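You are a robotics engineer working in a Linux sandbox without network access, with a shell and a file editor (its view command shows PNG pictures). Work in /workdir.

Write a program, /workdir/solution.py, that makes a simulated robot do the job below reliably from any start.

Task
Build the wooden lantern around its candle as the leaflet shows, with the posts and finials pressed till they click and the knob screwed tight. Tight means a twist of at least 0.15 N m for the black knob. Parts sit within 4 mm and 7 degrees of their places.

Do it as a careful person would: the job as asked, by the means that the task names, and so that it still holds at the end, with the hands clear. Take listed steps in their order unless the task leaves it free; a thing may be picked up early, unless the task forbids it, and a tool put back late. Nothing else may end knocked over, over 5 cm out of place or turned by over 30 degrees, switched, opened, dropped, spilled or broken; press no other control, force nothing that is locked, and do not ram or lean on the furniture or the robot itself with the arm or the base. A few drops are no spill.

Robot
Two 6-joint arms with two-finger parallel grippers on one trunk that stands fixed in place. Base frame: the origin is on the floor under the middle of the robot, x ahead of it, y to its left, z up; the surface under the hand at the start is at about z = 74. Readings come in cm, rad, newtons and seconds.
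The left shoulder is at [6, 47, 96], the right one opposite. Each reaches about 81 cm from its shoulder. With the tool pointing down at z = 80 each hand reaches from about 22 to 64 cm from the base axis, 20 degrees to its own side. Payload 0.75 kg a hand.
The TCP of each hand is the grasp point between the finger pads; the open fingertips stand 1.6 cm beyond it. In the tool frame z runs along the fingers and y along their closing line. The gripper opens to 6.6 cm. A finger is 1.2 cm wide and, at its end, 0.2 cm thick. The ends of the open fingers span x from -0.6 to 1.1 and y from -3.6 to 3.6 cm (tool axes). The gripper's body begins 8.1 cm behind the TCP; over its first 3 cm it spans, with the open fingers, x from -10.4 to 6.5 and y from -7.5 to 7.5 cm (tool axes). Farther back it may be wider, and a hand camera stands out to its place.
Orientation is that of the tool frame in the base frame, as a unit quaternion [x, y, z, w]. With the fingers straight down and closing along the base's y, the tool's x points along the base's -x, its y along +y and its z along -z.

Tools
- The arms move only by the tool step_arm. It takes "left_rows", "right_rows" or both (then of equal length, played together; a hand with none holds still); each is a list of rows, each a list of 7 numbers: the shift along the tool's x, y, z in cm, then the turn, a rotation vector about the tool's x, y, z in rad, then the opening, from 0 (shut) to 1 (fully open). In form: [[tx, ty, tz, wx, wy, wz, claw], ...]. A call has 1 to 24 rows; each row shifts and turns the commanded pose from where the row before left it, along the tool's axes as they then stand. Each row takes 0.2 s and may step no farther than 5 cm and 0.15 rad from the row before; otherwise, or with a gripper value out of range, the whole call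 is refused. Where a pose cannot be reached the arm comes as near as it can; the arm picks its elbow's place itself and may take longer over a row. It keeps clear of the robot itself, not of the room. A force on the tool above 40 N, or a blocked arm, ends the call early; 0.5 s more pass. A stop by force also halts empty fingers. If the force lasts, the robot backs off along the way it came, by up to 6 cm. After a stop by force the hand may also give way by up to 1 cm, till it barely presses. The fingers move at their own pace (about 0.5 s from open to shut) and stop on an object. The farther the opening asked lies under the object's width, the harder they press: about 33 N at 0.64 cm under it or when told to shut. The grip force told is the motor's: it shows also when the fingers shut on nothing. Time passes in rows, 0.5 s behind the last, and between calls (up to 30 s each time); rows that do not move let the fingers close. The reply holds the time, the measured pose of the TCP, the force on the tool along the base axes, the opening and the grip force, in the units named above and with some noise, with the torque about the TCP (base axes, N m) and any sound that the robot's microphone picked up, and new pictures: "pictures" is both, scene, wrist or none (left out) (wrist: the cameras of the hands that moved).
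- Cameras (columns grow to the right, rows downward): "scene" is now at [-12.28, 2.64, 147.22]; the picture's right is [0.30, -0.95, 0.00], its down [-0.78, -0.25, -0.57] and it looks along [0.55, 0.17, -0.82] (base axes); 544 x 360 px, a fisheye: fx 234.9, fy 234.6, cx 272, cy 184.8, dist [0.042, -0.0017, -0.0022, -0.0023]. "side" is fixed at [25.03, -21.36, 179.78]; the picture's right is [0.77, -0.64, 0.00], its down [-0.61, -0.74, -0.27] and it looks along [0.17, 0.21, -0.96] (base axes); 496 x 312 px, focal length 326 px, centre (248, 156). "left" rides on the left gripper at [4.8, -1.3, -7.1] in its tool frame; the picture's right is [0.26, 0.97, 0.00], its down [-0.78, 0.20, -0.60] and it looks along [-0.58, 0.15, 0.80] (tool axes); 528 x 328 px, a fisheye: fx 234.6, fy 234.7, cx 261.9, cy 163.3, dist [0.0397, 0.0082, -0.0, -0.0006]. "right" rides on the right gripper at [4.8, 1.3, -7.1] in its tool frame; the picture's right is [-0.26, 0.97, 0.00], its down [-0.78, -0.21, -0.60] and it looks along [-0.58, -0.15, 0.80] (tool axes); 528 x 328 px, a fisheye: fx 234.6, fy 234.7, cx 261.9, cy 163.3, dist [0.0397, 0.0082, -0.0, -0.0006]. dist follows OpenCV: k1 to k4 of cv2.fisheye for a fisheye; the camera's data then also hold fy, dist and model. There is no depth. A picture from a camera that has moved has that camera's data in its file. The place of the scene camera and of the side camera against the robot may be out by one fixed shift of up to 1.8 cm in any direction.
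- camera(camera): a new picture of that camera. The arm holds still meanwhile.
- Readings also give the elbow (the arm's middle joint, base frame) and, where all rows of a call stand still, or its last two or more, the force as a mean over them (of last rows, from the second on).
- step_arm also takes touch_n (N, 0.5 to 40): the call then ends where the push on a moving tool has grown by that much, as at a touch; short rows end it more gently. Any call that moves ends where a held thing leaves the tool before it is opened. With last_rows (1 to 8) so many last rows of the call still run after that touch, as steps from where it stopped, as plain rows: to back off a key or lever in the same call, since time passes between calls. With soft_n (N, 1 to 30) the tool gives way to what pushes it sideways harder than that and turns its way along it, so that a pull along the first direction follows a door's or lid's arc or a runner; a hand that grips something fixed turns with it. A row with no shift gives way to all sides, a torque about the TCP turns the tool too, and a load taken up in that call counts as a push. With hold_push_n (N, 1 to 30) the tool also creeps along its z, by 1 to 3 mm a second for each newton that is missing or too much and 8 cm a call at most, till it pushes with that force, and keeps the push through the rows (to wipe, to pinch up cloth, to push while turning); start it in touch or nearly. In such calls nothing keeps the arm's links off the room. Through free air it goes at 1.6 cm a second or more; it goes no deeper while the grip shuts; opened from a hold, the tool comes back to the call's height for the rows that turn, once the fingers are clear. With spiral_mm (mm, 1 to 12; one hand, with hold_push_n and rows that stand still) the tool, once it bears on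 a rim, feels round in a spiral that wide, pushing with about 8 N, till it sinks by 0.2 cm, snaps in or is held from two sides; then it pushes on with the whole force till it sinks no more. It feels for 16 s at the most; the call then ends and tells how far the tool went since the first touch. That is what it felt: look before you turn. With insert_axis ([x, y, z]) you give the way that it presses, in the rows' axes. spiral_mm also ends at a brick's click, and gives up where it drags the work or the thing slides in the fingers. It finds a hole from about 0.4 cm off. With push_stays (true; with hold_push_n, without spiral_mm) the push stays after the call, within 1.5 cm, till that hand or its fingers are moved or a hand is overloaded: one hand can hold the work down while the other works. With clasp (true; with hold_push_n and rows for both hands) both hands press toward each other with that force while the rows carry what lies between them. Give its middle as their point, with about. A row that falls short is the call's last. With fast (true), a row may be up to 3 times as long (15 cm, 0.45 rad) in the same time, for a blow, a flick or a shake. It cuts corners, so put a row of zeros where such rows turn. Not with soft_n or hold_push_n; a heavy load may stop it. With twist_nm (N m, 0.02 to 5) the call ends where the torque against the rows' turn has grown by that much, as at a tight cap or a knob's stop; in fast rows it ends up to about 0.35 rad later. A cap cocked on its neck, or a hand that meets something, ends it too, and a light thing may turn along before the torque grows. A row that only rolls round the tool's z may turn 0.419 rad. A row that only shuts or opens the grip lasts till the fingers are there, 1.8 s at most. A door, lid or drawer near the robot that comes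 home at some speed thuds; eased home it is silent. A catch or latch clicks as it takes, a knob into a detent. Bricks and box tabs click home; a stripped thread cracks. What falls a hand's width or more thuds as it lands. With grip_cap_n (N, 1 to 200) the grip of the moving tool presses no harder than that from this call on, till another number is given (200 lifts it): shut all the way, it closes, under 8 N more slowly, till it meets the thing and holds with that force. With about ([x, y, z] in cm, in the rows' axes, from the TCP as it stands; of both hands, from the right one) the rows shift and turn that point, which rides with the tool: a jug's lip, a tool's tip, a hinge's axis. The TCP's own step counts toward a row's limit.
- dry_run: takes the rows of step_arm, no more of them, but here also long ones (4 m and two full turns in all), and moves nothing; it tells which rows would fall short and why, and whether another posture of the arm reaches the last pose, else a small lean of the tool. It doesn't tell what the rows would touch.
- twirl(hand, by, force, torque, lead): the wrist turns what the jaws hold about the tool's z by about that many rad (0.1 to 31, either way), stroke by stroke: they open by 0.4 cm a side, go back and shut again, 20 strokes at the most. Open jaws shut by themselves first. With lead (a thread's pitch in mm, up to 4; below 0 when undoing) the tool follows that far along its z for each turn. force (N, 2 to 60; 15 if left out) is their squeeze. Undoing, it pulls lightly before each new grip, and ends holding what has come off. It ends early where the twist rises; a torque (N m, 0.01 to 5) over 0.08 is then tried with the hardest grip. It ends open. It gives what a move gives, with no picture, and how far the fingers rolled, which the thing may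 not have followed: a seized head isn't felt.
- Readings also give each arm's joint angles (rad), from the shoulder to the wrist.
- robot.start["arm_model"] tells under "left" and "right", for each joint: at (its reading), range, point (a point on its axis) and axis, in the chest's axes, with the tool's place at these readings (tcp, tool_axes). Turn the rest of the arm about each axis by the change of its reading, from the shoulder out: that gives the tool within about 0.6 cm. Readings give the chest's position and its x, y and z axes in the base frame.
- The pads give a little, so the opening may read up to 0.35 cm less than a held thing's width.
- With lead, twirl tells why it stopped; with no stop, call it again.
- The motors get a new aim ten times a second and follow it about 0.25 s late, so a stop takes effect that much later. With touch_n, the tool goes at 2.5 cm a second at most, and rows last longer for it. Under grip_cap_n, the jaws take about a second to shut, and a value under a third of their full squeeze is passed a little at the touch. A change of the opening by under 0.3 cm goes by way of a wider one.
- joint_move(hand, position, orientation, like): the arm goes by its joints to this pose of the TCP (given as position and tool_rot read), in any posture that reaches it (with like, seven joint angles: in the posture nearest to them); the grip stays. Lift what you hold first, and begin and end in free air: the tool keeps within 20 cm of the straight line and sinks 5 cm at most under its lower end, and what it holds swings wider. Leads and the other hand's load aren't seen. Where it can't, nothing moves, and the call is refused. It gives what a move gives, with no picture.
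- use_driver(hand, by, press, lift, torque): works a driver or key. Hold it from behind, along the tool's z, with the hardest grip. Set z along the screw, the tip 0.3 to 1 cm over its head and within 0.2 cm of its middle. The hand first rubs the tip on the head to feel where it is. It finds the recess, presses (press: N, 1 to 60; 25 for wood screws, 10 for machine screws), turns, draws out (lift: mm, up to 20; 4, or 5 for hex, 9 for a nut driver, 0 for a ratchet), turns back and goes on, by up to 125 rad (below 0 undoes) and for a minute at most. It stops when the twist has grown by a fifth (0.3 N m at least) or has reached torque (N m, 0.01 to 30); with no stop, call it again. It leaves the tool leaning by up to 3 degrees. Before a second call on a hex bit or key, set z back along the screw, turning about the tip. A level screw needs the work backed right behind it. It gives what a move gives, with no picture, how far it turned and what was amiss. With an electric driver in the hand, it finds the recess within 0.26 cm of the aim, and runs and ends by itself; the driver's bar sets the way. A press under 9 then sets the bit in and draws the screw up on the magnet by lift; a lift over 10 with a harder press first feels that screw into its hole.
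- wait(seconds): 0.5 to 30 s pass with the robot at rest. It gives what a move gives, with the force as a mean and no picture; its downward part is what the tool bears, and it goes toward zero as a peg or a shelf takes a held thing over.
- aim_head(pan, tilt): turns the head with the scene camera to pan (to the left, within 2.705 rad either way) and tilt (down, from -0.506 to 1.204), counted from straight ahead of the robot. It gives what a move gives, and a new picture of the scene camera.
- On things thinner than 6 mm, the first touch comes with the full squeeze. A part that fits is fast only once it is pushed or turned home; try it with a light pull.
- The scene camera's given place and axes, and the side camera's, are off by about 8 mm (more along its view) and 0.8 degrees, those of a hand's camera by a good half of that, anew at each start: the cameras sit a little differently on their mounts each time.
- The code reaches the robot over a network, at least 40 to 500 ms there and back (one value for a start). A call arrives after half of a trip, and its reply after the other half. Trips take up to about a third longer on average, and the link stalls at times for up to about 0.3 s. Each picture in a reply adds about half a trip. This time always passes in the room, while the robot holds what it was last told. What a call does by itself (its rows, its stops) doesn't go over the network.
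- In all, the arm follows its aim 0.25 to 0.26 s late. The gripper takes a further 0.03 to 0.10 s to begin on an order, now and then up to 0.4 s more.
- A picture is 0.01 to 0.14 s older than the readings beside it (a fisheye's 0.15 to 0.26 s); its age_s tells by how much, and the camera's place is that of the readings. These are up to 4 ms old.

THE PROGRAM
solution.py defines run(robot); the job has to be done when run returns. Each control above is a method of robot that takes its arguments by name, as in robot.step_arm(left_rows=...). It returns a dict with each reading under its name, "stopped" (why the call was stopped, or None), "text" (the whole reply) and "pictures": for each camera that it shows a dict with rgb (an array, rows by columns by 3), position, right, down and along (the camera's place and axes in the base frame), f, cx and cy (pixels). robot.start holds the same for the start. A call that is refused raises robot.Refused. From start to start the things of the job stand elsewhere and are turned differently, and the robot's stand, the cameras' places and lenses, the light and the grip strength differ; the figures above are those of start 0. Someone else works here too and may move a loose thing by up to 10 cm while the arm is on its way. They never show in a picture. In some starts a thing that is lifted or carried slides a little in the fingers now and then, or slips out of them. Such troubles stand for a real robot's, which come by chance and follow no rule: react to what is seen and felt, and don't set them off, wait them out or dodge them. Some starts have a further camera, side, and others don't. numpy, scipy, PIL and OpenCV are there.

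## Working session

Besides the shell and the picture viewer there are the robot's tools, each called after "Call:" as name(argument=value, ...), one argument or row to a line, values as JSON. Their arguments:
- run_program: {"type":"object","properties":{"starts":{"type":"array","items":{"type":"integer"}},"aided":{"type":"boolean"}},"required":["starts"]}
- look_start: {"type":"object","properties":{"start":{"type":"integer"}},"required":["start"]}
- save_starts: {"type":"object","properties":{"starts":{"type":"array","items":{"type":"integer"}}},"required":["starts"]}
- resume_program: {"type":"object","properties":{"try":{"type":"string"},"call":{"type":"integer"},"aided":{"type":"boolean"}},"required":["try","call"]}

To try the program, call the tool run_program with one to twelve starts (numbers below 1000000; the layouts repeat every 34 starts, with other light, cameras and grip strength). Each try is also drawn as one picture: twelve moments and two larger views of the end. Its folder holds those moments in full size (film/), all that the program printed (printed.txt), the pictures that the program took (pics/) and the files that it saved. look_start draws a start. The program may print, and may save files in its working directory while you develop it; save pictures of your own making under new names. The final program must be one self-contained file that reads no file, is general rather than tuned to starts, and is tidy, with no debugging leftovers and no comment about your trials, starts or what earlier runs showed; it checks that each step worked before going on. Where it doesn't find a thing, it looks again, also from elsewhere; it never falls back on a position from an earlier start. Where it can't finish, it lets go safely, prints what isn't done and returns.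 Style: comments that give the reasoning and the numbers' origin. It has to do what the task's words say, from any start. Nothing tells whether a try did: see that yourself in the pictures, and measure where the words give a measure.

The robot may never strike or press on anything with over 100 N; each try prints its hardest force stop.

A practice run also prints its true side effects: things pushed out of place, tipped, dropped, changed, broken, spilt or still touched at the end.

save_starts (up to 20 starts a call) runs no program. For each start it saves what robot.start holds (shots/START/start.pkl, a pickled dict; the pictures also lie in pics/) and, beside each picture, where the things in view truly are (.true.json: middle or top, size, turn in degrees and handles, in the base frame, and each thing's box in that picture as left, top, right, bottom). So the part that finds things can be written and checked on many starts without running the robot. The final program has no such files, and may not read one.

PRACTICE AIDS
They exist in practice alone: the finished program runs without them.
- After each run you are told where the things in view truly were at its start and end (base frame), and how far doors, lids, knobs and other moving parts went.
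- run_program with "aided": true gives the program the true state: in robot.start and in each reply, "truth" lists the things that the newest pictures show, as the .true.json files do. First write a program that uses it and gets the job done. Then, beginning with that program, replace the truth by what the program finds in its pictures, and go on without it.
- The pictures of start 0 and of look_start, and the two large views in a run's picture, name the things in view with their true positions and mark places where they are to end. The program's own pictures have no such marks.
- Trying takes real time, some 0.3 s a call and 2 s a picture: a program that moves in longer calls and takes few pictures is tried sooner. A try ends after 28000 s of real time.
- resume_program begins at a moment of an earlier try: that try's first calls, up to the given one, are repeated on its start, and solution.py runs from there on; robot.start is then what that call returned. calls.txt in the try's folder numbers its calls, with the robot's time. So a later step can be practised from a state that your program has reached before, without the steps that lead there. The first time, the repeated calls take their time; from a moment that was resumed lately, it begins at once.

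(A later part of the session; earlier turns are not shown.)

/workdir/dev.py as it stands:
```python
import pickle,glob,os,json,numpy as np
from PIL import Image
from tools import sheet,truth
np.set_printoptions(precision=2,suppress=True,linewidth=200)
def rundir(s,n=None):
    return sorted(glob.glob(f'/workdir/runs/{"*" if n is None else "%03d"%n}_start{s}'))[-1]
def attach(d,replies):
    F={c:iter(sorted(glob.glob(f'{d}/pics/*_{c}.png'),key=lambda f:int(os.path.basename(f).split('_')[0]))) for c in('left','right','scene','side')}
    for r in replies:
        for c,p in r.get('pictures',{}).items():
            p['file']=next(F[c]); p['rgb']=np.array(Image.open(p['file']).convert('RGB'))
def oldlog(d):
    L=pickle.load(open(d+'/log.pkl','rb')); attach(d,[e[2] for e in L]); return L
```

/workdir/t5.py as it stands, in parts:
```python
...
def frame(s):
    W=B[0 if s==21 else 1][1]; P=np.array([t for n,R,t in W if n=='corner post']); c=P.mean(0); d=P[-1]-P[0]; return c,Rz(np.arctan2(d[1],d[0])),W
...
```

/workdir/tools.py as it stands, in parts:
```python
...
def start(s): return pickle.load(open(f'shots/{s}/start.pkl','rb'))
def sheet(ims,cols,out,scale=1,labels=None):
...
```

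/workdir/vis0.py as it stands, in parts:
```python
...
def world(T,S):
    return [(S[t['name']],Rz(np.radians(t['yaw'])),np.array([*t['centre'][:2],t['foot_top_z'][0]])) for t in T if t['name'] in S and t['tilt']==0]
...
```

View /workdir/v/a.png

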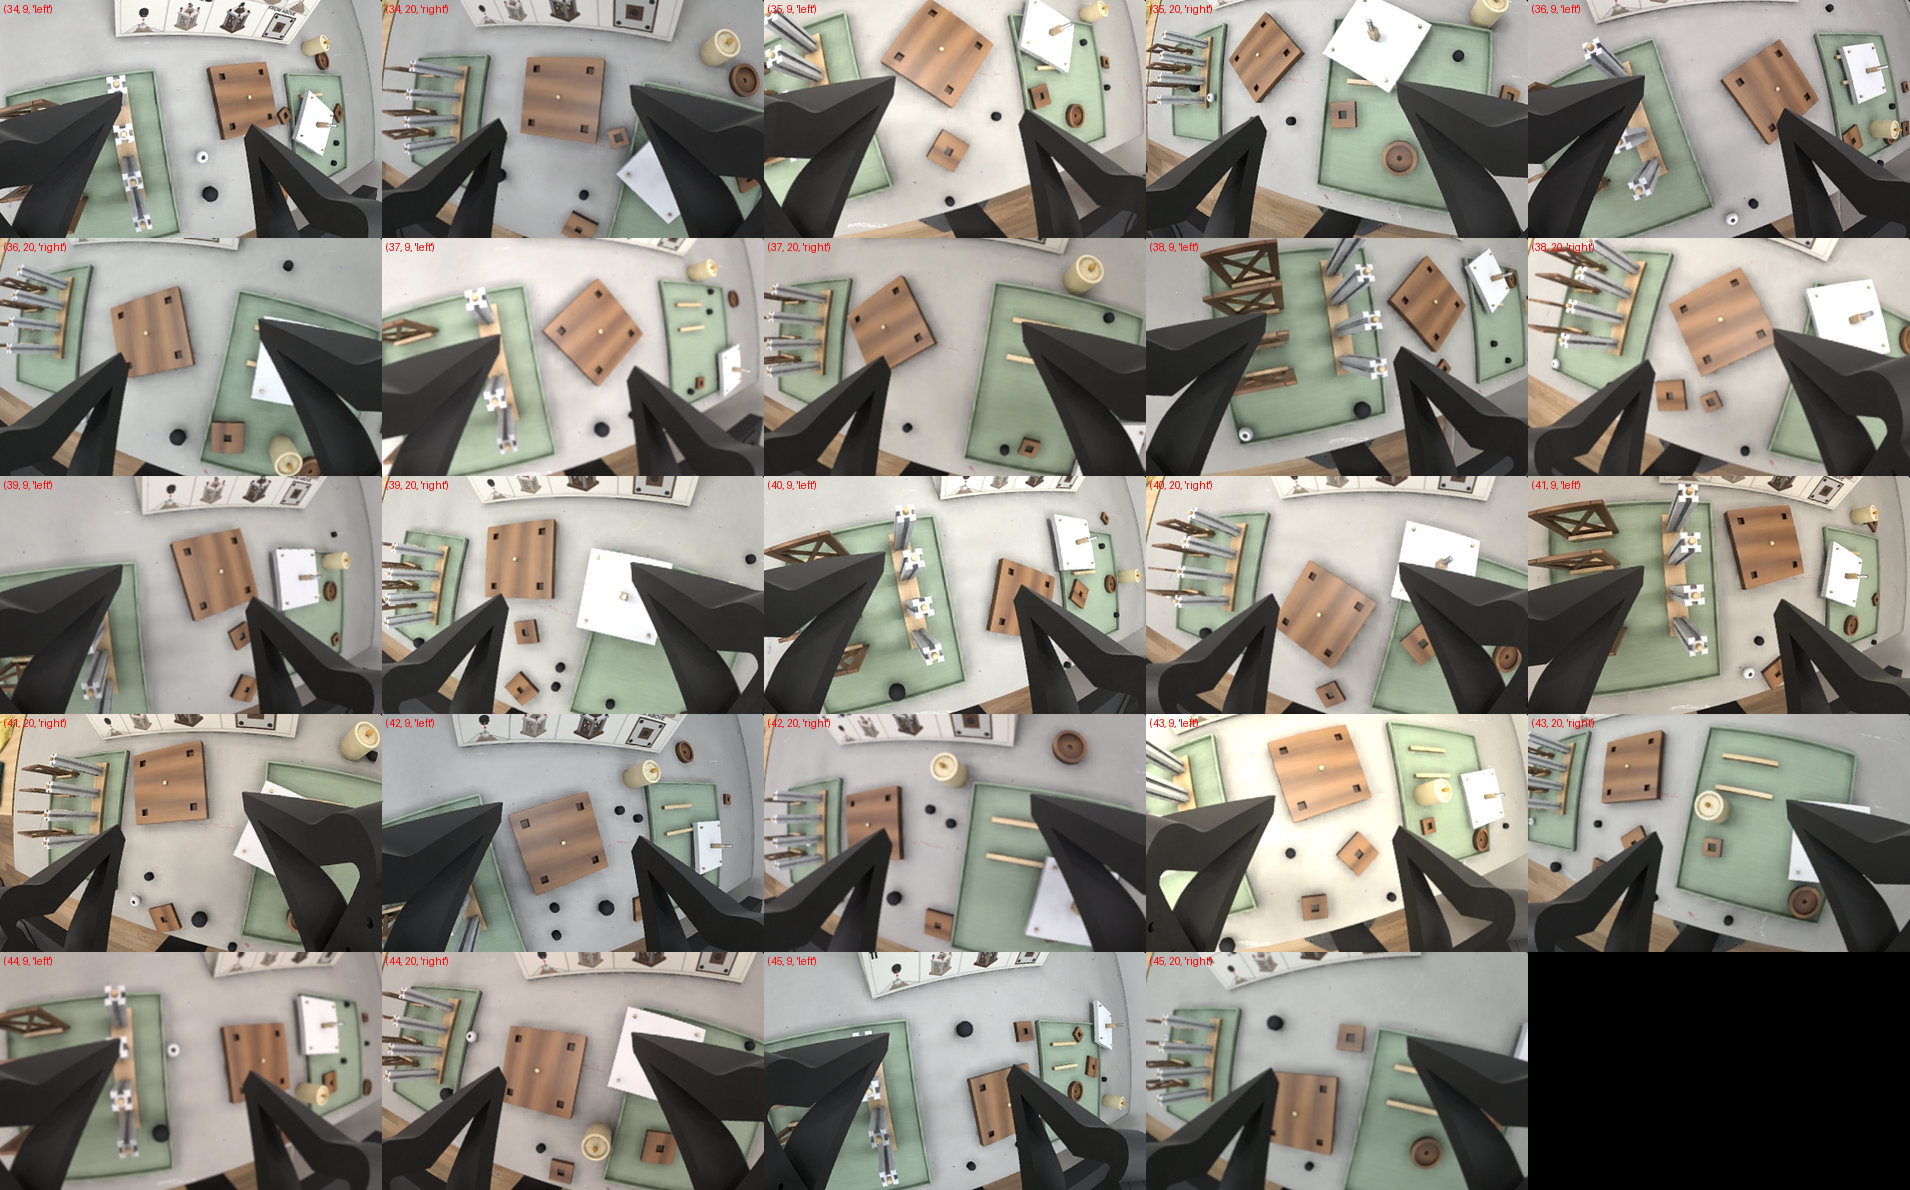

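```bash
mkdir -p /workdir/src; cd /workdir; cat > src/a_geometry.py <<'EOF'
"""Builds the wooden lantern with two soft arms and their hand cameras.

Lengths are in cm and angles in rad, in the robot's base frame; a pose is a 4 x 4 matrix.
"""
import itertools

import cv2
import numpy as np
from scipy.linalg import block_diag
from scipy.spatial.transform import Rotation

cv2.setNumThreads(1)

HANDS = ('left', 'right')
TABLE = 74.0                      # the task's height of the work surface
UP = np.array([0.0, 0.0, 1.0])
QUARTERS = [k * np.pi / 2 for k in range(4)]


class Trouble(Exception):
    """A step did not work; the caller may look again and repeat it."""


# ---------------------------------------------------------------- poses

def turn(vector):
    return cv2.Rodrigues(np.asarray(vector, float))[0]


def turn_of(R):
    return Rotation.from_matrix(R).as_rotvec()


def about_y(angle):
    return turn([0, angle, 0])


def about_z(angle):
    return turn([0, 0, angle])


def pose(place=(0, 0, 0), R=np.eye(3)):
    T = np.eye(4)
    T[:3, :3], T[:3, 3] = R, place
    return T


def upright(place, yaw=0.0):
    return pose(place, about_z(yaw))


def inverse(T):
    return pose(-T[:3, 3] @ T[:3, :3], T[:3, :3].T)


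def carry(T, points):
    return np.asarray(points) @ T[:3, :3].T + T[:3, 3]


def nudged(T, step):
    """T shifted by step[:3] and turned about its own origin by step[3:], along its parent's axes."""
    return pose(T[:3, 3] + step[:3], turn(step[3:]) @ T[:3, :3])


def shifted(T, step):
    return pose(T[:3, 3] + step, T[:3, :3])


def step_to(T1, T0):
    """The step that nudges T0 into T1."""
    return np.concatenate([T1[:3, 3] - T0[:3, 3], turn_of(T1[:3, :3] @ T0[:3, :3].T)])


def yaw_of(T):
    return np.arctan2(T[1, 0], T[0, 0])


def lean_of(T):
    return np.arccos(np.clip(T[2, 2], -1, 1))


def wrap(angle, period=2 * np.pi):
    return (angle + period / 2) % period - period / 2


def norm(v):
    return np.sqrt((np.asarray(v, float) ** 2).sum(-1))


def unit(v):
    return v / (norm(v)[..., None] + 1e-12)


def cross(a, b):
    return a[..., [1, 2, 0]] * b[..., [2, 0, 1]] - a[..., [2, 0, 1]] * b[..., [1, 2, 0]]


def skew(v):
    return np.array([[0, -v[2], v[1]], [v[2], 0, -v[0]], [-v[1], v[0], 0]])


def spread(shift, height, lean, yaw):
    """Standard deviations of a pose: sideways, up, tipping and turning."""
    return np.array([shift, shift, height, lean, lean, yaw], float)


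def tool_axes(heading, tilt, roll=0.0):
    """Fingers down, tipped forward by tilt towards heading, then rolled about themselves."""
    return about_z(heading) @ about_y(-tilt) @ np.diag([-1.0, 1, -1]) @ about_z(roll)


# ---------------------------------------------------------------- the arm as its motors read it

# Link lengths and joint ranges are those of robot.start['arm_model'], with the signs of the
# right arm; the third of the seven readings belongs to a joint that these arms do not have.
SHOULDER = {'left': np.array([6.0, 47, 96]), 'right': np.array([6.0, -47, 96])}
UPPER_ARM, FOREARM, HAND_LENGTH = np.array([5.95, 0, 30]), 30.0, 19.97
LOWEST = np.array([-3.05, -1.81, 0.035, -3.05, -1.83, -3.05])
HIGHEST = np.array([3.05, 1.22, 3.10, 3.05, 2.19, 3.05])
READINGS = [0, 1, 3, 4, 5, 6]
SIGNS = {'left': np.array([-1, 1, 1, -1, 1, -1]), 'right': np.ones(6)}


def linkage(side, q):
    """The tool's pose, and a point and the direction of each joint's axis."""
    waist = about_z(q[0])
    upper = waist @ about_y(q[1])
    fore = upper @ about_y(q[2])
    rolled = fore @ about_z(q[3])
    tool = rolled @ about_y(q[4]) @ about_z(q[5])
    elbow = SHOULDER[side] + upper @ UPPER_ARM
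    wrist = elbow + fore[:, 2] * FOREARM
    points = np.array([SHOULDER[side], SHOULDER[side], elbow, wrist, wrist, wrist])
    axes = np.array([UP, waist[:, 1], waist[:, 1], fore[:, 2], rolled[:, 1], tool[:, 2]])
    return pose(wrist + tool[:, 2] * HAND_LENGTH, tool), points, axes


def joints_for(side, T):
    """Joint angles for a tool pose, elbow up and wrist bent forward, or None out of reach."""
    wrist = T[:3, 3] - T[:3, 2] * HAND_LENGTH - SHOULDER[side]
    upper, crank = norm(UPPER_ARM), np.arctan2(UPPER_ARM[0], UPPER_ARM[2])
    cosine = (wrist @ wrist - upper ** 2 - FOREARM ** 2) / (2 * upper * FOREARM)
    if abs(cosine) > 1:
        return None
    bend = np.arccos(cosine)
    waist = np.arctan2(wrist[1], wrist[0])
    shoulder = (np.arctan2(norm(wrist[:2]), wrist[2]) - crank
                - np.arctan2(FOREARM * np.sin(bend), upper + FOREARM * cosine))
    M = (about_z(waist) @ about_y(shoulder + bend + crank)).T @ T[:3, :3]
    q = np.array([waist, shoulder, bend + crank, np.arctan2(M[1, 2], M[0, 2]),
                  np.arccos(np.clip(M[2, 2], -1, 1)), np.arctan2(M[2, 1], -M[2, 0])])
    return q if (q > LOWEST).all() and (q < HIGHEST).all() else None
EOF
cat > src/b_shapes.py <<'EOF'


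# ---------------------------------------------------------------- shapes

GREEN, BROWN, CREAM, WHITE, BLACK, GREY = range(6)


class Shape:
    """A thing as boxes, upright cylinders and balls, with sample points on its edges.

    An edge point is a row of: place, direction of the edge, the normals of the two faces that
    meet there, colour, and the length of edge that it stands for.
    """

    def __init__(self, colour, spacing):
        self.colour, self.spacing = colour, spacing
        self.boxes, self.cylinders, self.balls = [], [], []
        self.edges = np.zeros((0, 14))

    def _points(self, place, along, face1, face2, colour, length):
        rows = np.zeros((len(place), 14))
        rows[:, :3], rows[:, 3:6], rows[:, 6:9], rows[:, 9:12] = place, along, face1, face2
        rows[:, 12], rows[:, 13] = self.colour if colour is None else colour, length / len(place)
        return rows

    def line(self, a, b, face1, face2, colour=None):
        a, b = np.array(a, float), np.array(b, float)
        count = max(2, round(norm(b - a) / self.spacing))
        place = a + np.outer((np.arange(count) + 0.8) / (count + 0.6), b - a)   # keeps off the corners
        self.edges = np.vstack([self.edges, self._points(place, unit(b - a), face1, face2, colour, norm(b - a))])
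        return self

    def rectangle(self, x, y, z, wide, deep, facing, inward=False, colour=None):
        """The rim of a level face that looks up (1) or down (-1); inward makes it a hole's rim."""
        for side, along, half, length in ((0, 1, wide / 2, deep / 2), (1, 0, deep / 2, wide / 2)):
            for out in (np.eye(3)[side], -np.eye(3)[side]):
                middle, reach = np.array([x, y, z]) + out * half, np.eye(3)[along] * length
                self.line(middle - reach, middle + reach, UP * facing, -out if inward else out, colour)
        return self

    def ring(self, x, y, z, radius, facing, inward=False, colour=None):
        count = max(10, round(2 * np.pi * radius / self.spacing))
        angle = np.arange(count) * 2 * np.pi / count
        out = np.c_[np.cos(angle), np.sin(angle), np.zeros(count)]
        rows = self._points([x, y, z] + radius * out, cross(UP, out), UP * facing, -out if inward else out,
                            colour, 2 * np.pi * radius)
        self.edges = np.vstack([self.edges, rows])
        return self

    def solid(self, x, y, low, high, wide, deep):
        self.boxes.append((np.array([x, y, (low + high) / 2]), np.array([wide, deep, high - low]) / 2))
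        return self

    def box(self, x, y, low, high, wide, deep, ends=(-1, 1), colour=None):
        for facing in ends:
            self.rectangle(x, y, high if facing > 0 else low, wide, deep, facing, colour=colour)
        for i, j in itertools.product((-1, 1), repeat=2):
            corner = x + i * wide / 2, y + j * deep / 2
            self.line((*corner, low), (*corner, high), (i, 0, 0), (0, j, 0), colour)
        return self.solid(x, y, low, high, wide, deep)

    def cylinder(self, x, y, low, high, radius, ends=(-1, 1), colour=None):
        for facing in ends:
            self.ring(x, y, high if facing > 0 else low, radius, facing, colour=colour)
        self.cylinders.append((x, y, low, high, radius, colour))
        return self

    def ball(self, z, radius, half_height):
        self.balls.append((np.array([0, 0, z]), np.array([radius, radius, half_height])))
        return self

    def done(self):
        """Works out the boxes round all solids, and the ball round those."""
        self.blocks = (self.boxes + self.balls
                       + [(np.array([x, y, (low + high) / 2]), np.array([r, r, (high - low) / 2]))
                          for x, y, low, high, r, _ in self.cylinders])
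        low = np.min([middle - half for middle, half in self.blocks], 0)
        high = np.max([middle + half for middle, half in self.blocks], 0)
        self.middle, self.half = (low + high) / 2, (high - low) / 2
        self.radius, self.height = norm(self.half), high[2]
        return self

    def outline(self, eye):
        """The edge points that face the eye, with the outlines of the round solids."""
        view = eye - self.edges[:, :3]
        found = [self.edges[((view * self.edges[:, 6:9]).sum(1) > 0) | ((view * self.edges[:, 9:12]).sum(1) > 0)]]
        for x, y, low, high, radius, colour in self.cylinders:
            towards = eye[:2] - [x, y]
            count = max(1, round((high - low) / self.spacing))
            heights = np.outer(low + (high - low) * (np.arange(count) + 0.5) / count, UP)
            for sign in (-1, 1) if norm(towards) > 1.5 * radius else ():
                angle = np.arctan2(towards[1], towards[0]) + sign * np.arccos(radius / norm(towards))
                out, view = np.array([np.cos(angle), np.sin(angle), 0]), np.array([*unit(towards), 0])
                found.append(self._points([x, y, 0] + radius * out + heights, UP, out + view, out - view,
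                                          colour, high - low))
        for middle, half in self.balls:
            view = (eye - middle) / half
            first = unit(cross(view, np.array([0.6, 0.8, 0])))
            second, angle = cross(unit(view), first), np.arange(32)[:, None] * np.pi / 16
            out = first * np.cos(angle) + second * np.sin(angle)
            place = view / (view @ view) + np.sqrt(max(1 - 1 / (view @ view), 0)) * out
            found.append(self._points(middle + place * half, unit(cross(view, out) * half), out + unit(view),
                                      out - unit(view), None, 2 * np.pi * half[0]))
        return np.vstack(found)

    def hides(self, points, eye):
        """Which of the points have one of the solids between them and the eye."""
        skin = 0.02   # a point on a solid's own surface must not count as behind it
        ray = eye - points + 1e-9
        hidden = np.zeros(len(points), bool)

        def slabs(start, way, half):
            a, b = (-half - start) / way, (half - start) / way
            return np.minimum(a, b).max(1), np.maximum(a, b).min(1)

        def sphere(start, way):
            a, b = (way * way).sum(1), (start * way).sum(1)
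            root = np.sqrt(np.maximum(b * b - a * ((start * start).sum(1) - 1), 0))
            return (-b - root) / a, (-b + root) / a

        spans = [slabs(points - middle, ray, half - skin) for middle, half in self.boxes]
        spans += [sphere((points - middle) / (half - skin), ray / (half - skin)) for middle, half in self.balls]
        for x, y, low, high, radius, _ in self.cylinders:
            a = sphere((points[:, :2] - [x, y]) / (radius - skin), ray[:, :2] / (radius - skin))
            b = slabs(points[:, 2:] - (low + high) / 2, ray[:, 2:], (high - low) / 2 - skin)
            spans.append((np.maximum(a[0], b[0]), np.minimum(a[1], b[1])))
        for enter, leave in spans:
            hidden |= (leave > np.maximum(enter, 0)) & (enter < 1)
        return hidden


# The kit's sizes, measured from close pictures of its parts. Each part's origin is the middle of
# its underside.
BASE_TOP = 2.0
CORNERS = [(5.0 * i, 5.0 * j) for i, j in ((1, 1), (-1, 1), (-1, -1), (1, -1))]
TENON, POST_TOP = 1.1, 14.1
PANEL_HEIGHT = 12.8
ROOF_TOP, SCREW_TOP = 1.45, 7.8
ROOF_PINS = [(1.05 * x, 1.05 * y) for x, y in CORNERS]
BLOCK_HEIGHT = 1.2
BLOCK_WIDTHS = {'large block': 5.8, 'medium block': 4.5, 'small block': 3.2}
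TRAY_FLOOR, TRAY_RIM, TRAY_SIZE = 0.5, 1.7, (32.0, 28.0)


def kit_shapes():
    shapes = {}
    base = shapes['base'] = Shape(BROWN, 0.5).box(0, 0, 0, BASE_TOP, 14.5, 14.5)
    base.cylinder(0, 0, BASE_TOP, BASE_TOP + 0.7, 0.33, (1,), CREAM)
    for x, y in CORNERS:
        base.rectangle(x, y, BASE_TOP, 1.2, 1.2, 1, inward=True)
    shapes['dish'] = Shape(BROWN, 0.4).cylinder(0, 0, 0, 1.5, 2.9).ring(0, 0, 1.5, 2.3, 1, inward=True)
    shapes['candle'] = Shape(CREAM, 0.5).cylinder(0, 0, 0, 7.0, 2.2).solid(0, 0, 7.0, 8.9, 0.8, 0.8)
    post = shapes['post'] = Shape(GREY, 0.6).box(0, 0, TENON, POST_TOP, 2.0, 2.0).solid(0, 0, 0, TENON, 1.1, 1.1)
    post.cylinder(0, 0, POST_TOP, 15.0, 0.33, (1,), CREAM)
    shapes['panel'] = Shape(BROWN, 0.7).box(0, 0, 0, PANEL_HEIGHT, 8.6, 0.5)
    roof = shapes['roof'] = Shape(GREY, 0.5).box(0, 0, 0, ROOF_TOP, 13.2, 13.2)
    roof.box(0, 0, ROOF_TOP, 4.8, 1.15, 1.15, (1,), CREAM).cylinder(0, 0, 4.8, SCREW_TOP, 0.36, (1,))
    for x, y in ROOF_PINS:
        roof.cylinder(x, y, ROOF_TOP, ROOF_TOP + 0.7, 0.3, (1,), CREAM)
    for name, wide in BLOCK_WIDTHS.items():
        block = shapes[name] = Shape(BROWN, 0.35).box(0, 0, 0, BLOCK_HEIGHT, wide, wide)
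        block.rectangle(0, 0, BLOCK_HEIGHT, 1.3, 1.3, 1, inward=True)
    shapes['bead'] = Shape(GREY, 0.2).ball(0.9, 1.2, 1.05).ring(0, 0, 1.93, 0.45, 1, inward=True)
    shapes['knob'] = Shape(BLACK, 0.3).ball(1.6, 1.5, 1.5)
    shapes['finial'] = Shape(BLACK, 0.2).cylinder(0, 0, 0, 1.0, 0.88, (-1,)).ball(0.92, 0.88, 0.88)
    long, wide = TRAY_SIZE
    tray = shapes['tray'] = Shape(GREEN, 1.0).rectangle(0, 0, 0, long, wide, -1)
    tray.rectangle(0, 0, TRAY_RIM, long, wide, 1).solid(0, 0, 0, TRAY_FLOOR, long, wide)
    for sign in (-1, 1):
        tray.solid(sign * (long / 2 - 0.3), 0, 0, TRAY_RIM, 0.6, wide)
        tray.solid(0, sign * (wide / 2 - 0.3), 0, TRAY_RIM, long, 0.6)
    return {name: shape.done() for name, shape in shapes.items()}


SHAPES = kit_shapes()
EOF
python - <<'EOF'
from dev import *
import cv2
from tools import ray
ims=[];lab=[]
for s,k in ((43,6),(45,16),(34,16),(42,6),(38,0),(44,6)):
    L=oldlog(rundir(s))
    P=[p for i,e in enumerate(L) if i for c,p in e[2].get('pictures',{}).items()]
    p=P[k]; im=cv2.GaussianBlur(p['rgb'].astype(np.float32),(0,0),.8)
    H,W=im.shape[:2]; uv=np.mgrid[0:W:8,0:H:8].reshape(2,-1).T; d=ray(p,uv); o=np.array(p['position']); X=o+d*((74-o[2])/d[:,2])[:,None]
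    c=im[uv[:,1],uv[:,0]]; ok=(d[:,2]<0)&(X[:,0]>35)&(X[:,0]<75)&(abs(X[:,1])<60)&(c.min(1)>85)&(np.ptp(c,axis=1)<.16*c.max(1)); w=np.median(c[ok],0); print(s,w,ok.sum())
    l=np.log((im+12)/(w+12)); a=l[...,0]-l[...,1]; b=l[...,1]-l[...,2]; v=l[...,1]
    f=lambda x,lo,hi:cv2.applyColorMap(np.clip((x-lo)/(hi-lo)*255,0,255).astype(np.uint8),cv2.COLORMAP_TURBO)[...,::-1]
    ims+=[x[:260,60:480] for x in(p['rgb'],f(a,-.2,.4),f(b,-.2,.4),f(v,-1.5,.5))]
sheet([np.ascontiguousarray(i) for i in ims],4,'v/a.png',.9)
EOF
```

```text
43 [239.94 233.91 213.4 ] 868
45 [165.56 167.95 164.52] 1089
34 [161.71 162.6  162.02] 982
42 [170.51 173.71 173.82] 1073
38 [151.07 148.57 138.78] 219
44 [174.72 168.99 159.49] 1099
```

View /workdir/v/a.png

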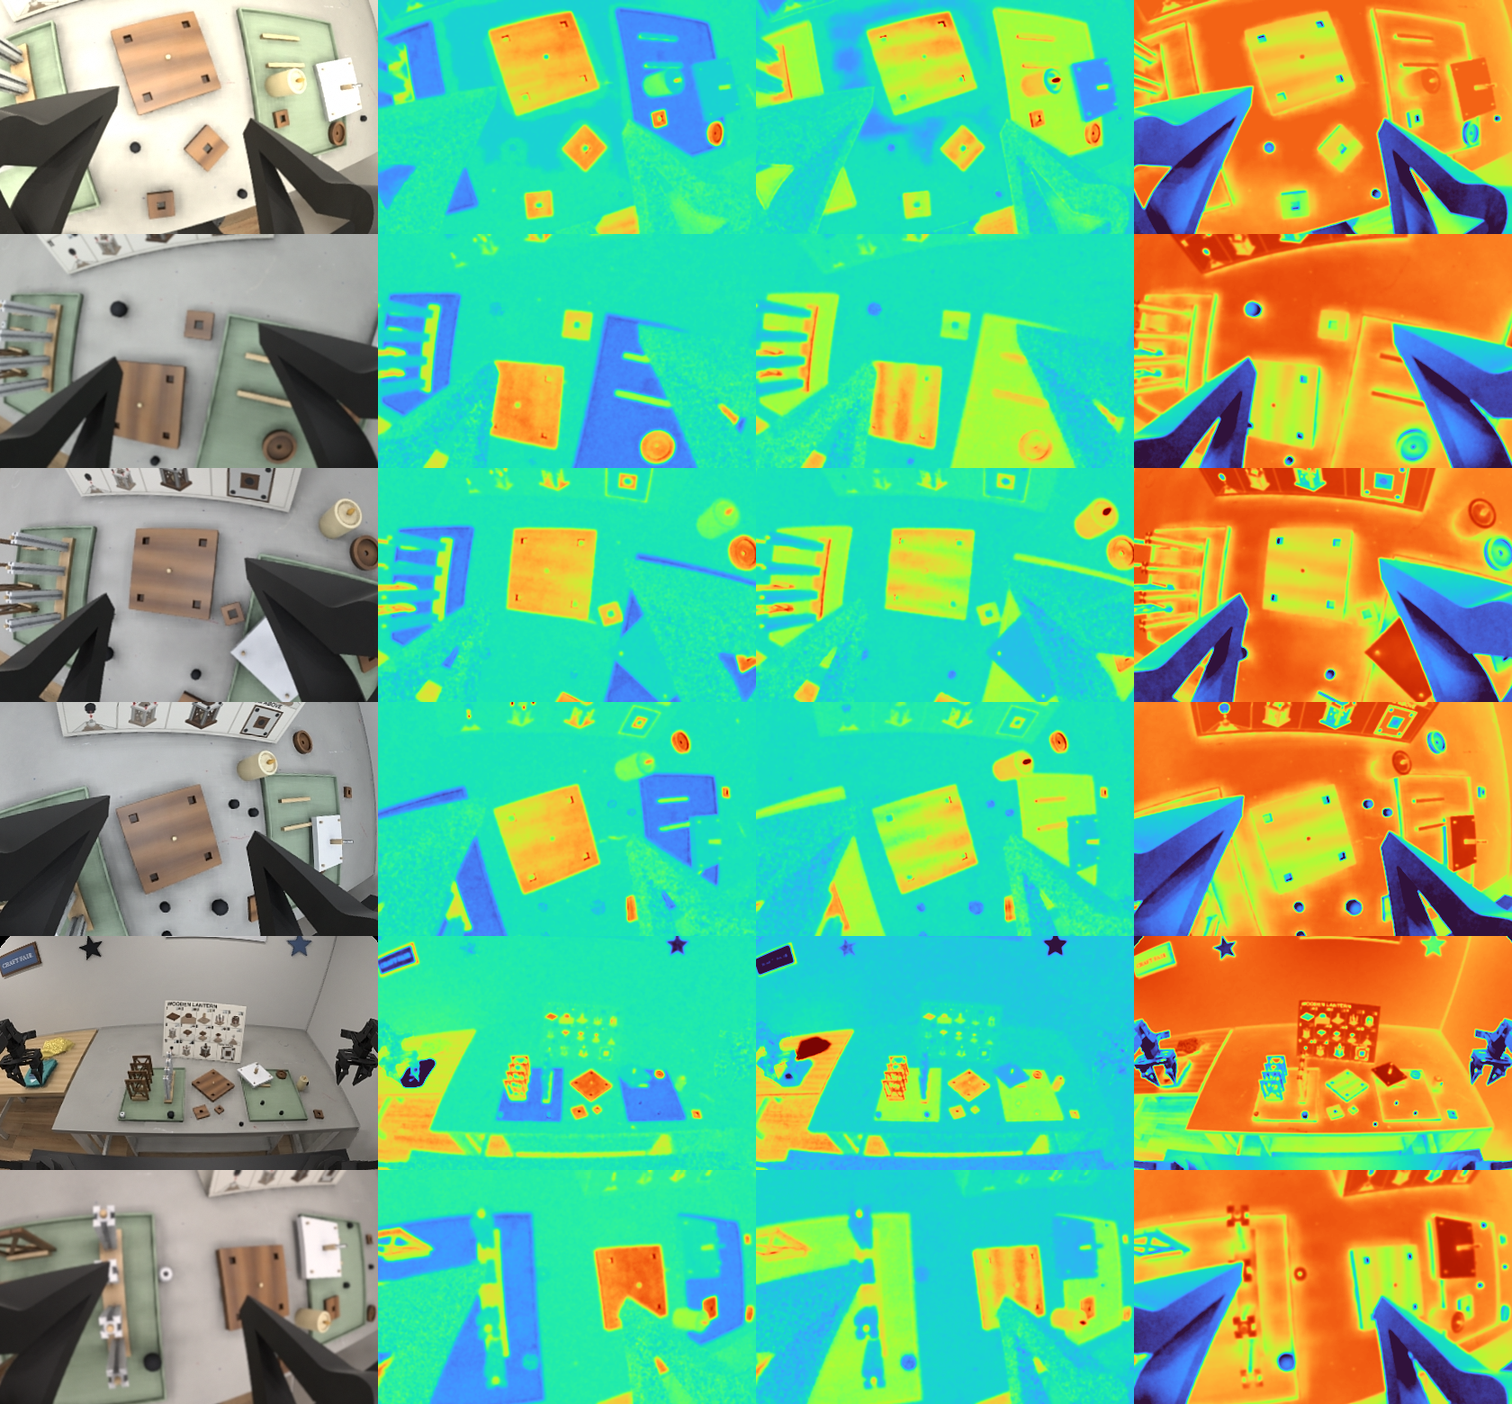

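```bash
cd /workdir; cat >> src/b_shapes.py <<'EOF'

# A finger's corners in the tool frame, with y counted outward from its flat inner face: the tip,
# the knuckle and the root, each as z, the two ends in x, and the thickness.
FINGER = [(1.67, -0.17, 0.8, 0.2), (-3.6, -1.06, 1.65, 3.05), (-7.5, -1.5, 3.0, 4.2)]
TIP_X, TIP_Z = 0.3, 1.67


def finger_corners(gap, side):
    return [np.array([(x, side * (gap / 2 + y), z) for x in (back, front) for y in (0, thick)])
            for z, back, front, thick in FINGER]


def finger_shape(gap):
    """The edges that both fingertips show against the background."""
    shape = Shape(BLACK, 0.25).solid(0, 0, -9.0, -8.9, 0.1, 0.1)
    for side in (-1, 1):
        tip, knuckle, _ = finger_corners(gap, side)
        part_way = tip + 0.6 * (knuckle - tip)
        inner, outer = np.array([0, -side, 0]), np.array([0, 0.88 * side, 0.48])
        shape.line(tip[3], part_way[3], (0.98, 0, 0.2), outer).line(tip[0], part_way[0], (-0.98, 0, 0.2), inner)
        shape.line(tip[0], tip[2], UP, inner)
    return shape.done()
EOF
cat > src/c_vision.py <<'EOF'


# ---------------------------------------------------------------- pictures

def ramp(value, low, high):
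    return np.clip((value - low) / (high - low), 0, 1)


class Picture:
    """One picture with its lens, its pose T, and how much each pixel has of each of the kit's colours."""

    def __init__(self, data, camera):
        self.camera, self.T = camera, camera.pose()
        self.focus = np.array([data['f'], data.get('fy', data['f'])])
        self.centre = np.array([data['cx'], data['cy']]) - 0.5   # counted from the first pixel's middle
        self.fisheye = np.array(data['dist']) if data.get('model') == 'fisheye' else None
        rgb = cv2.GaussianBlur(data['rgb'].astype(np.float32), (0, 0), 0.6)
        rows, columns = rgb.shape[:2]
        self.inside = np.zeros((rows, columns), np.uint8)
        cv2.circle(self.inside, (columns // 2, rows // 2), columns // 2 - 7, 1, -1)   # the lens's circle
        self.inside[:3] = self.inside[-3:] = 0
        self.free = self.inside.copy()
        # Colour steps count half as much again as brightness steps: shadows make none.
        self.tones = cv2.transform(rgb, np.array([[1 / 3, 1 / 3, 1 / 3], [1.5, -1.5, 0], [0, 1.5, -1.5]]))
        self.paint = self._colours(cv2.GaussianBlur(rgb, (0, 0), 0.5))

    def _colours(self, rgb):
        """Colours are judged against the grey table, which takes out exposure and colour cast."""
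        grid = np.mgrid[34:76:1.5, -60:60:1.5, TABLE:TABLE + 1].reshape(3, -1).T
        spots = self.pixels(grid)
        seen = self.sample(rgb, spots[self.has(self.inside, spots)]) if self.has(self.inside, spots).any() else rgb[0, :0]
        grey = seen[(seen.min(1) > 85) & (np.ptp(seen, axis=1) < 0.16 * seen.max(1))]
        if len(grey) > 60 or self.camera.grey is None:
            self.camera.grey = np.median(grey if len(grey) > 10 else rgb.reshape(-1, 3), 0)
        level = np.log((rgb + 12) / (self.camera.grey + 12).astype(np.float32))
        red, yellow, light = level[..., 0] - level[..., 1], level[..., 1] - level[..., 2], level[..., 1]
        self.light = light
        paint = [None] * 6
        paint[GREEN] = ramp(-red, 0.025, 0.06) * ramp(yellow, 0.03, 0.09)
        paint[BROWN] = ramp(red, 0.07, 0.14)
        paint[CREAM] = ramp(yellow, 0.04, 0.13) * ramp(red, -0.045, -0.015) * ramp(-red, -0.2, -0.12) * ramp(light, -0.7, -0.4)
        plain = ramp(-yellow, -0.1, -0.04) * ramp(-red, -0.1, -0.05)
        paint[GREY] = plain * ramp(light, -1.1, -0.7)
        paint[WHITE] = plain * np.clip(ramp(light, 0.02, 0.2) + ramp(-yellow, 0.02, 0.08), 0, 1) * ramp(light, -0.2, 0)
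        paint[BLACK] = ramp(-light, 0.55, 0.95) * ramp(-red, -0.2, -0.1)
        return [np.ascontiguousarray(layer, np.float32) for layer in paint]

    def pixels(self, points):
        seen = (points - self.T[:3, 3]) @ self.T[:3, :3]
        if self.fisheye is None:
            scale = 1 / np.maximum(seen[..., 2], 1e-3)
        else:
            aside = np.hypot(seen[..., 0], seen[..., 1]) + 1e-9
            angle = np.minimum(np.arctan2(aside, seen[..., 2]), 1.6)
            k, square = self.fisheye, angle * angle
            scale = angle * (1 + square * (k[0] + square * (k[1] + square * (k[2] + square * k[3])))) / aside
        return self.centre + self.focus * seen[..., :2] * scale[..., None]

    @staticmethod
    def sample(image, spots):
        flat = spots.reshape(-1, 2).astype(np.float32)
        padded = np.concatenate([flat, np.zeros((-len(flat) % 256, 2), np.float32)]).reshape(-1, 256, 2)
        values = cv2.remap(image, padded, None, cv2.INTER_LINEAR, borderMode=cv2.BORDER_REPLICATE)
        return values.reshape(-1, *image.shape[2:])[:len(flat)].reshape(*spots.shape[:-1], *image.shape[2:])

    @staticmethod
    def has(mask, spots):
        index = np.clip(spots + 0.5, 0, [mask.shape[1] - 1, mask.shape[0] - 1]).astype(int)
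        return mask[index[..., 1], index[..., 0]] > 0

    def blot(self, mask, corners, border=0):
        """Clears from the mask what the convex body with these corners covers."""
        corners = np.asarray(corners)
        share = np.linspace(0, 1, 6)[:, None, None, None]   # a fisheye bends the edges
        spots = self.pixels((corners * share + corners[:, None] * (1 - share)).reshape(-1, 3))
        hull = cv2.convexHull(np.clip(spots, -2000, 2000).round().astype(np.int32))
        cv2.fillConvexPoly(mask, hull, 0)
        if border:
            cv2.polylines(mask, [hull], True, 0, 2 * border)


class Sight:
    """The edges of one thing in one picture: where they should be, and where they are found."""

    def __init__(self, picture, thing, T, others):
        self.picture, self.thing = picture, thing
        eye = picture.T[:3, 3]
        own_eye = carry(inverse(T), eye)
        edges = thing.shape.outline(own_eye)
        points = carry(T, edges[:, :3])
        keep = picture.has(picture.inside if thing.kind == 'fingers' else picture.free, picture.pixels(points))
        keep &= norm(cross(edges[:, 3:6], unit(own_eye - edges[:, :3]))) > 0.15   # not seen end on
        middle = carry(T, thing.shape.middle) - eye
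        for shape, place in [(thing.shape, T)] + others if keep.any() else ():
            way = carry(place, shape.middle) - eye
            span = shape.radius / norm(way) + thing.shape.radius / norm(middle)
            if keep.any() and (span > 0.7 or norm(unit(way) - unit(middle)) < 1.1 * span):
                back = inverse(place)
                keep[keep] = ~shape.hides(carry(back, points[keep]), carry(back, eye))
        self.edges = edges[keep]
        view = own_eye - self.edges[:, :3]
        self.rim = ((view * self.edges[:, 6:9]).sum(1) > 0) != ((view * self.edges[:, 9:12]).sum(1) > 0)
        self.count, self.reach, self.share = len(self.edges), None, 0.0

    def project(self, T):
        """Works out each point's pixel, and how that moves across the edge as the thing does."""
        points = carry(T, self.edges[:, :3])
        self.spots = self.picture.pixels(points)
        slope = (self.picture.pixels(points[:, None] + 1e-3 * np.eye(3)) - self.spots[:, None]) / 1e-3
        along = np.einsum('ni,nij->nj', self.edges[:, 3:6] @ T[:3, :3].T, slope)
        out = np.einsum('ni,nij->nj', (self.edges[:, 6:9] + self.edges[:, 9:12]) @ T[:3, :3].T, slope)
        across = unit(along[:, ::-1] * [1, -1])
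        self.across = across * np.where((across * out).sum(1) < 0, -1, 1)[:, None]
        # Points nearer than 4 px to each other read the same pixels and so count for less.
        self.worth = np.minimum(norm(along) * self.edges[:, 13] / 4, 1)
        push = np.einsum('nij,nj->ni', slope, self.across)
        self.lever = np.c_[push, cross(points - carry(T, self.thing.shape.middle), push)]

    def doubt(self, covariance):
        """How far, in pixels, the edges may lie from where they are expected."""
        return 2.5 * np.sqrt(np.quantile(((self.lever @ covariance) * self.lever).sum(1), 0.8))

    def search(self, reach):
        """Looks across each edge for the sharpest step that has the thing's colour on its inner side."""
        self.reach = reach
        stride = max(0.5, reach / 16)
        steps = np.arange(-round(reach / stride) - 5, round(reach / stride) + 6) * stride
        line = self.spots[:, None] + steps[:, None] * self.across[:, None]
        aside = 1.3 * self.across[:, None, ::-1] * [1, -1]
        tones = self.picture.sample(self.picture.tones, np.array([line - aside, line, line + aside])).mean(0)
        sharp = norm(tones[:, 3:] - tones[:, :-3]) / np.sqrt(tones[:, 3:, 0] + tones[:, :-3, 0] + 16)
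        paint = np.zeros(line.shape[:2])
        for colour in np.unique(self.edges[:, 12]):
            rows = self.edges[:, 12] == colour
            paint[rows] = self.picture.sample(self.picture.paint[int(colour)], line[rows])
        inner, outer = np.maximum(paint[:, :-9], paint[:, 2:-7]), paint[:, 9:]
        before, middle, after = sharp[:, 2:-4], sharp[:, 3:-3], sharp[:, 4:-2]
        where = (steps[:-9] + steps[9:]) / 2
        contrast = np.maximum(inner - outer, 0)
        if reach > 9:   # from afar only the border of the colour can be told from other edges
            fits = contrast * self.rim[:, None]
        else:
            fits = np.where(self.rim[:, None], (inner + contrast) / 2, np.maximum(inner, outer) / 2)
        peak = (middle >= before) & (middle > after) & (middle > 0.3) & (fits > 0.12)
        score = peak * np.sqrt(middle) * fits * np.exp(-0.5 * (where / (0.6 * reach)) ** 2)
        best = np.arange(self.count), score.argmax(1)
        bend = np.minimum(before[best] - 2 * middle[best] + after[best], -1e-6)
        offset = where[best[1]] + stride * np.clip((before[best] - after[best]) / bend / 2, -1, 1)
        self.found = self.spots + offset[:, None] * self.across
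        self.hit = score[best] > 0
        if self.thing.kind != 'fingers':
            self.hit &= self.picture.has(self.picture.free, self.found)

    def evidence(self):
        """The normal equations for the step of the thing against the camera."""
        miss = ((self.found - self.spots) * self.across).sum(1)
        self.share = (self.worth * self.hit * (abs(miss) < 1.1)).sum() / self.worth.sum()
        noise = max(0.5, self.reach / 5)
        weight = self.worth * self.hit / (1 + (miss / (2 * noise)) ** 2) ** 2 / noise ** 2
        # Blur and glare swell or shrink an outline by about 0.3 px; a seventh unknown takes that up.
        lever = np.c_[self.lever, self.rim]
        H, g = lever.T @ (lever * weight[:, None]), lever.T @ (weight * miss)
        swell = H[:6, 6] / (H[6, 6] + 1 / 0.3 ** 2)
        H, g = H[:6, :6] - np.outer(swell, H[6, :6]), g[:6] - swell * g[6]
        # However many points agree, no picture fixes a thing better than to a third of a pixel.
        distance = norm(self.thing.middle() - self.picture.T[:3, 3])
        limit = max(0.015, 0.6 * noise * distance / self.picture.focus[0])
        damping = np.eye(6) + H * np.repeat([limit, limit / self.thing.shape.radius], 3) ** 2
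        return np.linalg.solve(damping, H), np.linalg.solve(damping, g)


# ---------------------------------------------------------------- the estimate of where everything is

class Frame:
    """A pose under a parent frame, with six unknowns in the estimate that nudge it."""

    def __init__(self, world, T, doubt, parent=None):
        self.world, self.unknowns = world, world.allot(6)
        self.put(T, doubt, parent)

    def put(self, T, doubt, parent=None):
        self.nominal, self.parent = T, parent
        self.world.forget(self.unknowns, doubt)

    def loosen(self, doubt):
        self.world.P[self.unknowns, self.unknowns] += np.diag(np.square(doubt))

    def local(self):
        return nudged(self.nominal, self.world.x[self.unknowns])

    def pose(self):
        return self.local() if self.parent is None else self.parent.pose() @ self.local()

    def lever(self, point):
        """How the unknowns shift and turn a point that rides on this frame."""
        if self.parent is None:
            lever, axes = np.zeros((6, len(self.world.x))), np.eye(3)
        else:
            lever, axes = self.parent.lever(point), self.parent.pose()[:3, :3]
        lever[:3, self.unknowns] = np.hstack([axes, skew(self.pose()[:3, 3] - point) @ axes])
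        lever[3:, self.unknowns] = np.hstack([np.zeros((3, 3)), axes])
        return lever

    def under(self, frame):
        return self.parent is not None and (self.parent is frame or self.parent.under(frame))


class Camera(Frame):
    grey = None   # the table's colour as this camera last saw it


class Thing(Frame):
    def __init__(self, world, kind, T, doubt, parent=None):
        super().__init__(world, T, doubt, parent)
        self.kind, self.shape = kind, SHAPES.get(kind)

    def middle(self):
        return carry(self.pose(), self.shape.middle)


class Wrist:
    """Where a hand truly is, given its motors' readings q.

    The task says that a hand lies some millimetres and up to 6 degrees off its readings. That is
    modelled as a zero error of each joint, a sag of the three loaded joints, a shift and tip of
    the arm's foot, and a small remainder that wanders as the arm moves.
    """
    DOUBT = np.array([0.02, 0.012, 0.012, 0.04, 0.04, 0.04] + [0.012] * 3 + [0.5, 0.5, 0.7, 0.005, 0.005])
    WANDER = np.array([0.07] * 3 + [0.0025] * 3)
    parent = None

    def __init__(self, world, side, q):
        self.world, self.side, self.q = world, side, q
        self.errors, self.rest = world.allot(14), world.allot(6)
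        world.forget(self.errors, self.DOUBT)
        world.forget(self.rest, self.WANDER)
        self.known = None, None

    def read(self, q):
        moved = step_to(linkage(self.side, q)[0], linkage(self.side, self.q)[0])
        kept = 0.9 * np.exp(-norm(moved[:3]) / 15 - norm(moved[3:]))
        self.q = q
        x, P = self.world.x, self.world.P
        x[self.rest] *= kept
        P[self.rest] *= kept
        P[:, self.rest] *= kept
        P[self.rest, self.rest] += (1 - kept ** 2) * np.diag(self.WANDER ** 2)

    def _model(self, q):
        errors = self.world.x[self.errors]
        T, points, axes = linkage(self.side, q)
        # The weight on a joint grows with how far out the arm's mass lies from its axis.
        masses = [0.4 * points[1] + 0.6 * points[2], 0.6 * points[2] + 0.4 * points[3], (points[3] + T[:3, 3]) / 2]
        load = np.zeros((6, 3))
        for k, joint in enumerate((1, 2, 4)):
            load[joint, k] = -cross(axes[joint], sum(mass - points[joint] for mass in masses[k:]))[2] / 60
        T, points, axes = linkage(self.side, q + errors[:6] + load @ errors[6:9])
        foot = pose(SHOULDER[self.side] + errors[9:12], turn([*errors[12:], 0])) @ pose(-SHOULDER[self.side])
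        return nudged(foot @ T, self.world.x[self.rest]), points, axes, load

    def _now(self):
        key = self.q.tobytes() + self.world.x[self.errors.start:self.rest.stop].tobytes()
        if key != self.known[0]:
            self.known = key, self._model(self.q)
        return self.known[1]

    def pose(self, q=None):
        return (self._now() if q is None else self._model(q))[0]

    def lever(self, point):
        T, points, axes, load = self._now()
        joints = np.vstack([cross(axes, point - points).T, axes.T])

        def rigid(origin):
            return np.block([[np.eye(3), skew(origin - point)], [np.zeros((3, 3)), np.eye(3)]])

        lever = np.zeros((6, len(self.world.x)))
        lever[:, self.errors] = np.hstack([joints, joints @ load, rigid(SHOULDER[self.side])[:, :5]])
        lever[:, self.rest] = rigid(T[:3, 3])
        return lever

    def under(self, frame):
        return False


class World:
    """A Kalman filter over the errors of arms and cameras and the poses of all things."""
    # The farthest, in pixels, that a thing's edges are sought: large plain things can be followed
    # from far off, small ones would be mistaken for their neighbours.
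    REACH = {'tray': 48, 'base': 40, 'fingers': 40, 'roof': 12, 'post': 8, 'panel': 8}

    def __init__(self):
        self.x, self.P, self.things = np.zeros(0), np.zeros((0, 0)), []

    def allot(self, count):
        self.x, self.P = np.pad(self.x, (0, count)), np.pad(self.P, (0, count))
        return slice(len(self.x) - count, len(self.x))

    def forget(self, unknowns, doubt):
        self.x[unknowns] = self.P[unknowns] = self.P[:, unknowns] = 0
        self.P[unknowns, unknowns] = np.diag(np.square(doubt))

    def add(self, kind, T, doubt, parent=None):
        self.things.append(Thing(self, kind, T, doubt, parent))
        return self.things[-1]

    def of(self, *kinds):
        return [thing for thing in self.things if thing.kind in kinds]

    def sight(self, picture, thing):
        others = [(other.shape, other.pose()) for other in self.things if other is not thing]
        return Sight(picture, thing, thing.pose(), [] if thing.kind == 'fingers' else others)

    def study(self, picture, things):
        """Fits the things' edges in the picture, from far to near; returns each one's Sight."""
        camera, start, P = picture.camera, self.x.copy(), self.P
        picture.T = camera.pose()
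        placed = {thing: (thing.shape, thing.pose()) for thing in self.things}
        sights, doubted = {}, set()
        for attempt in range(8):
            used, wide = [], False
            for thing in things:
                old = sights.get(thing)
                if old is None or (old.reach or 99) > 6:   # what is hidden changes with larger steps
                    others = [entry for other, entry in placed.items() if thing.kind != 'fingers' and other is not thing]
                    sights[thing] = Sight(picture, thing, thing.pose(), others)
                sight = sights[thing]
                if sight.count < 6 or thing in doubted:
                    sight.reach = 2.5
                    continue
                sight.project(thing.pose())
                lever = thing.lever(thing.middle()) - camera.lever(thing.middle())
                reach, limit = sight.doubt(lever @ P @ lever.T), self.REACH.get(thing.kind, 12)
                if reach > 1.5 * limit and attempt < 3:
                    wide = True
                    continue
                last = old.reach if old is not None and old.reach else None
                sight.search(float(np.clip(reach, 2.5, limit) if last is None else max(2.5, np.clip(reach, last / 2.2, last / 1.4))))
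                wide |= sight.reach > 2.5
                used.append((sight, lever))
            if not used:
                continue
            levers = np.vstack([lever for _, lever in used])
            spread_out = levers @ self.P
            for _ in range(3):
                H, g = zip(*(sight.evidence() for sight, _ in used))
                H = block_diag(*H)
                gain = np.linalg.solve((np.eye(len(H)) + H @ spread_out @ levers.T).T, spread_out).T
                self.x = start + gain @ (np.concatenate(g) + H @ levers @ (self.x - start))
                picture.T = camera.pose()
                for sight, _ in used:
                    sight.project(sight.thing.pose())
            P = self.P - gain @ H @ spread_out
            placed = {thing: (thing.shape, thing.pose()) for thing in self.things}
            # A thing whose edges are mostly missing is not where it was thought; it must not pull at the rest.
            missing = {sight.thing for sight, _ in used if sight.reach <= 2.5 and sight.share < 0.3}
            doubted |= missing
            if not wide and not missing:
                break
        if not used:
            self.x, P = start, self.P
            picture.T = camera.pose()
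        self.P = (P + P.T) / 2
        return sights
EOF
cat > build.py <<'EOF'
import glob,sys
def source(upto='z'):
    return ''.join(open(f).read() for f in sorted(glob.glob('/workdir/src/*.py')) if f.split('/')[-1][0]<=upto)
if __name__=='__main__':
    s=source()
    open('/workdir/lib.py','w').write(s)
    for f in sys.argv[1:]: s+='\n\n'+open(f).read()
    open('/workdir/solution.py','w').write(s)
EOF
cat > u1.py <<'EOF'
# survey calibration with rough truth as the start values
import build; open('lib.py','w').write(build.source())
from lib import *
from dev import *
import sys,time
CAM={'left':(4.81,-1.27,-7.07),'right':(4.81,1.27,-7.07)}
def campose(p):
    U,_,V=np.linalg.svd(np.array([p['right'],p['down'],p['along']]).T); return pose(p['position'],U@V)
def tool(r,h): return pose(r[h+'_position'],Rotation.from_quat(r[h+'_tool_rot']).as_matrix())
def qof(r,h): return np.array(r[h+'_joint angles'])[READINGS]*SIGNS[h]
def overlay(pic,rgb,sights,sc=2):
    im=cv2.resize(rgb,None,fx=sc,fy=sc,interpolation=cv2.INTER_CUBIC)
    cs,_=cv2.findContours(cv2.resize(pic.free,None,fx=sc,fy=sc,interpolation=0),cv2.RETR_LIST,cv2.CHAIN_APPROX_SIMPLE); cv2.drawContours(im,cs,-1,(90,90,255),1)
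    for s in sights.values():
        if s.count==0: continue
        s.project(s.thing.pose()); good=np.zeros(s.count,bool)
        if hasattr(s,'found'): good=s.hit&(abs(((s.found-s.spots)*s.across).sum(1))<1.1)
        for u,g in zip((s.spots+.5)*sc-.5,good): cv2.circle(im,(int(u[0]*16),int(u[1]*16)),16,(0,255,255) if g else (255,0,0),-1,cv2.LINE_AA,4)
    return im
if __name__=='__main__':
    s=int(sys.argv[1]); L=oldlog(rundir(s)); W=World(); h='right'; r=L[0][2]
    wr=Wrist(W,h,qof(r,h)); cam=Camera(W,inverse(tool(r,h))@campose(r['pictures'][h]),[.5]*3+[.008]*3,wr)
    fin=Thing(W,'fingers',pose(),[.1]*3+[.005]*3,wr); ims=[]
    for i in (21,23,24):
        r=L[i][2]; wr.read(qof(r,h)); gap=r[h+'_finger_gap']; fin.shape=finger_shape(gap); t=time.time(); pic=Picture(r['pictures'][h],cam); print(time.time()-t)
        S=W.study(pic,[fin]); print(time.time()-t,gap,S[fin].share,W.x[cam.unknowns])
        for side in(-1,1):
            C=[carry(fin.pose(),c) for c in finger_corners(gap,side)]
            pic.blot(pic.free,np.vstack(C[:2]),3); pic.blot(pic.free,np.vstack(C[1:]),3)
        ims.append(overlay(pic,r['pictures'][h]['rgb'],S))
    sheet(ims,2,'v/a.png',.9)
EOF
export OMP_NUM_THREADS=1 OPENBLAS_NUM_THREADS=1; python u1.py 35
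```

```text
0.028820276260375977
0.06748843193054199 6.59 0.0 [-0.04  0.04 -0.   -0.   -0.   -0.  ]
0.023258686065673828
0.0832064151763916 3.31 0.015685643787492848 [ 0.03  0.08 -0.01  0.   -0.   -0.  ]
0.020418643951416016
0.06969094276428223 1.0 0.0 [ 0.12  0.05  0.    0.   -0.   -0.  ]
```

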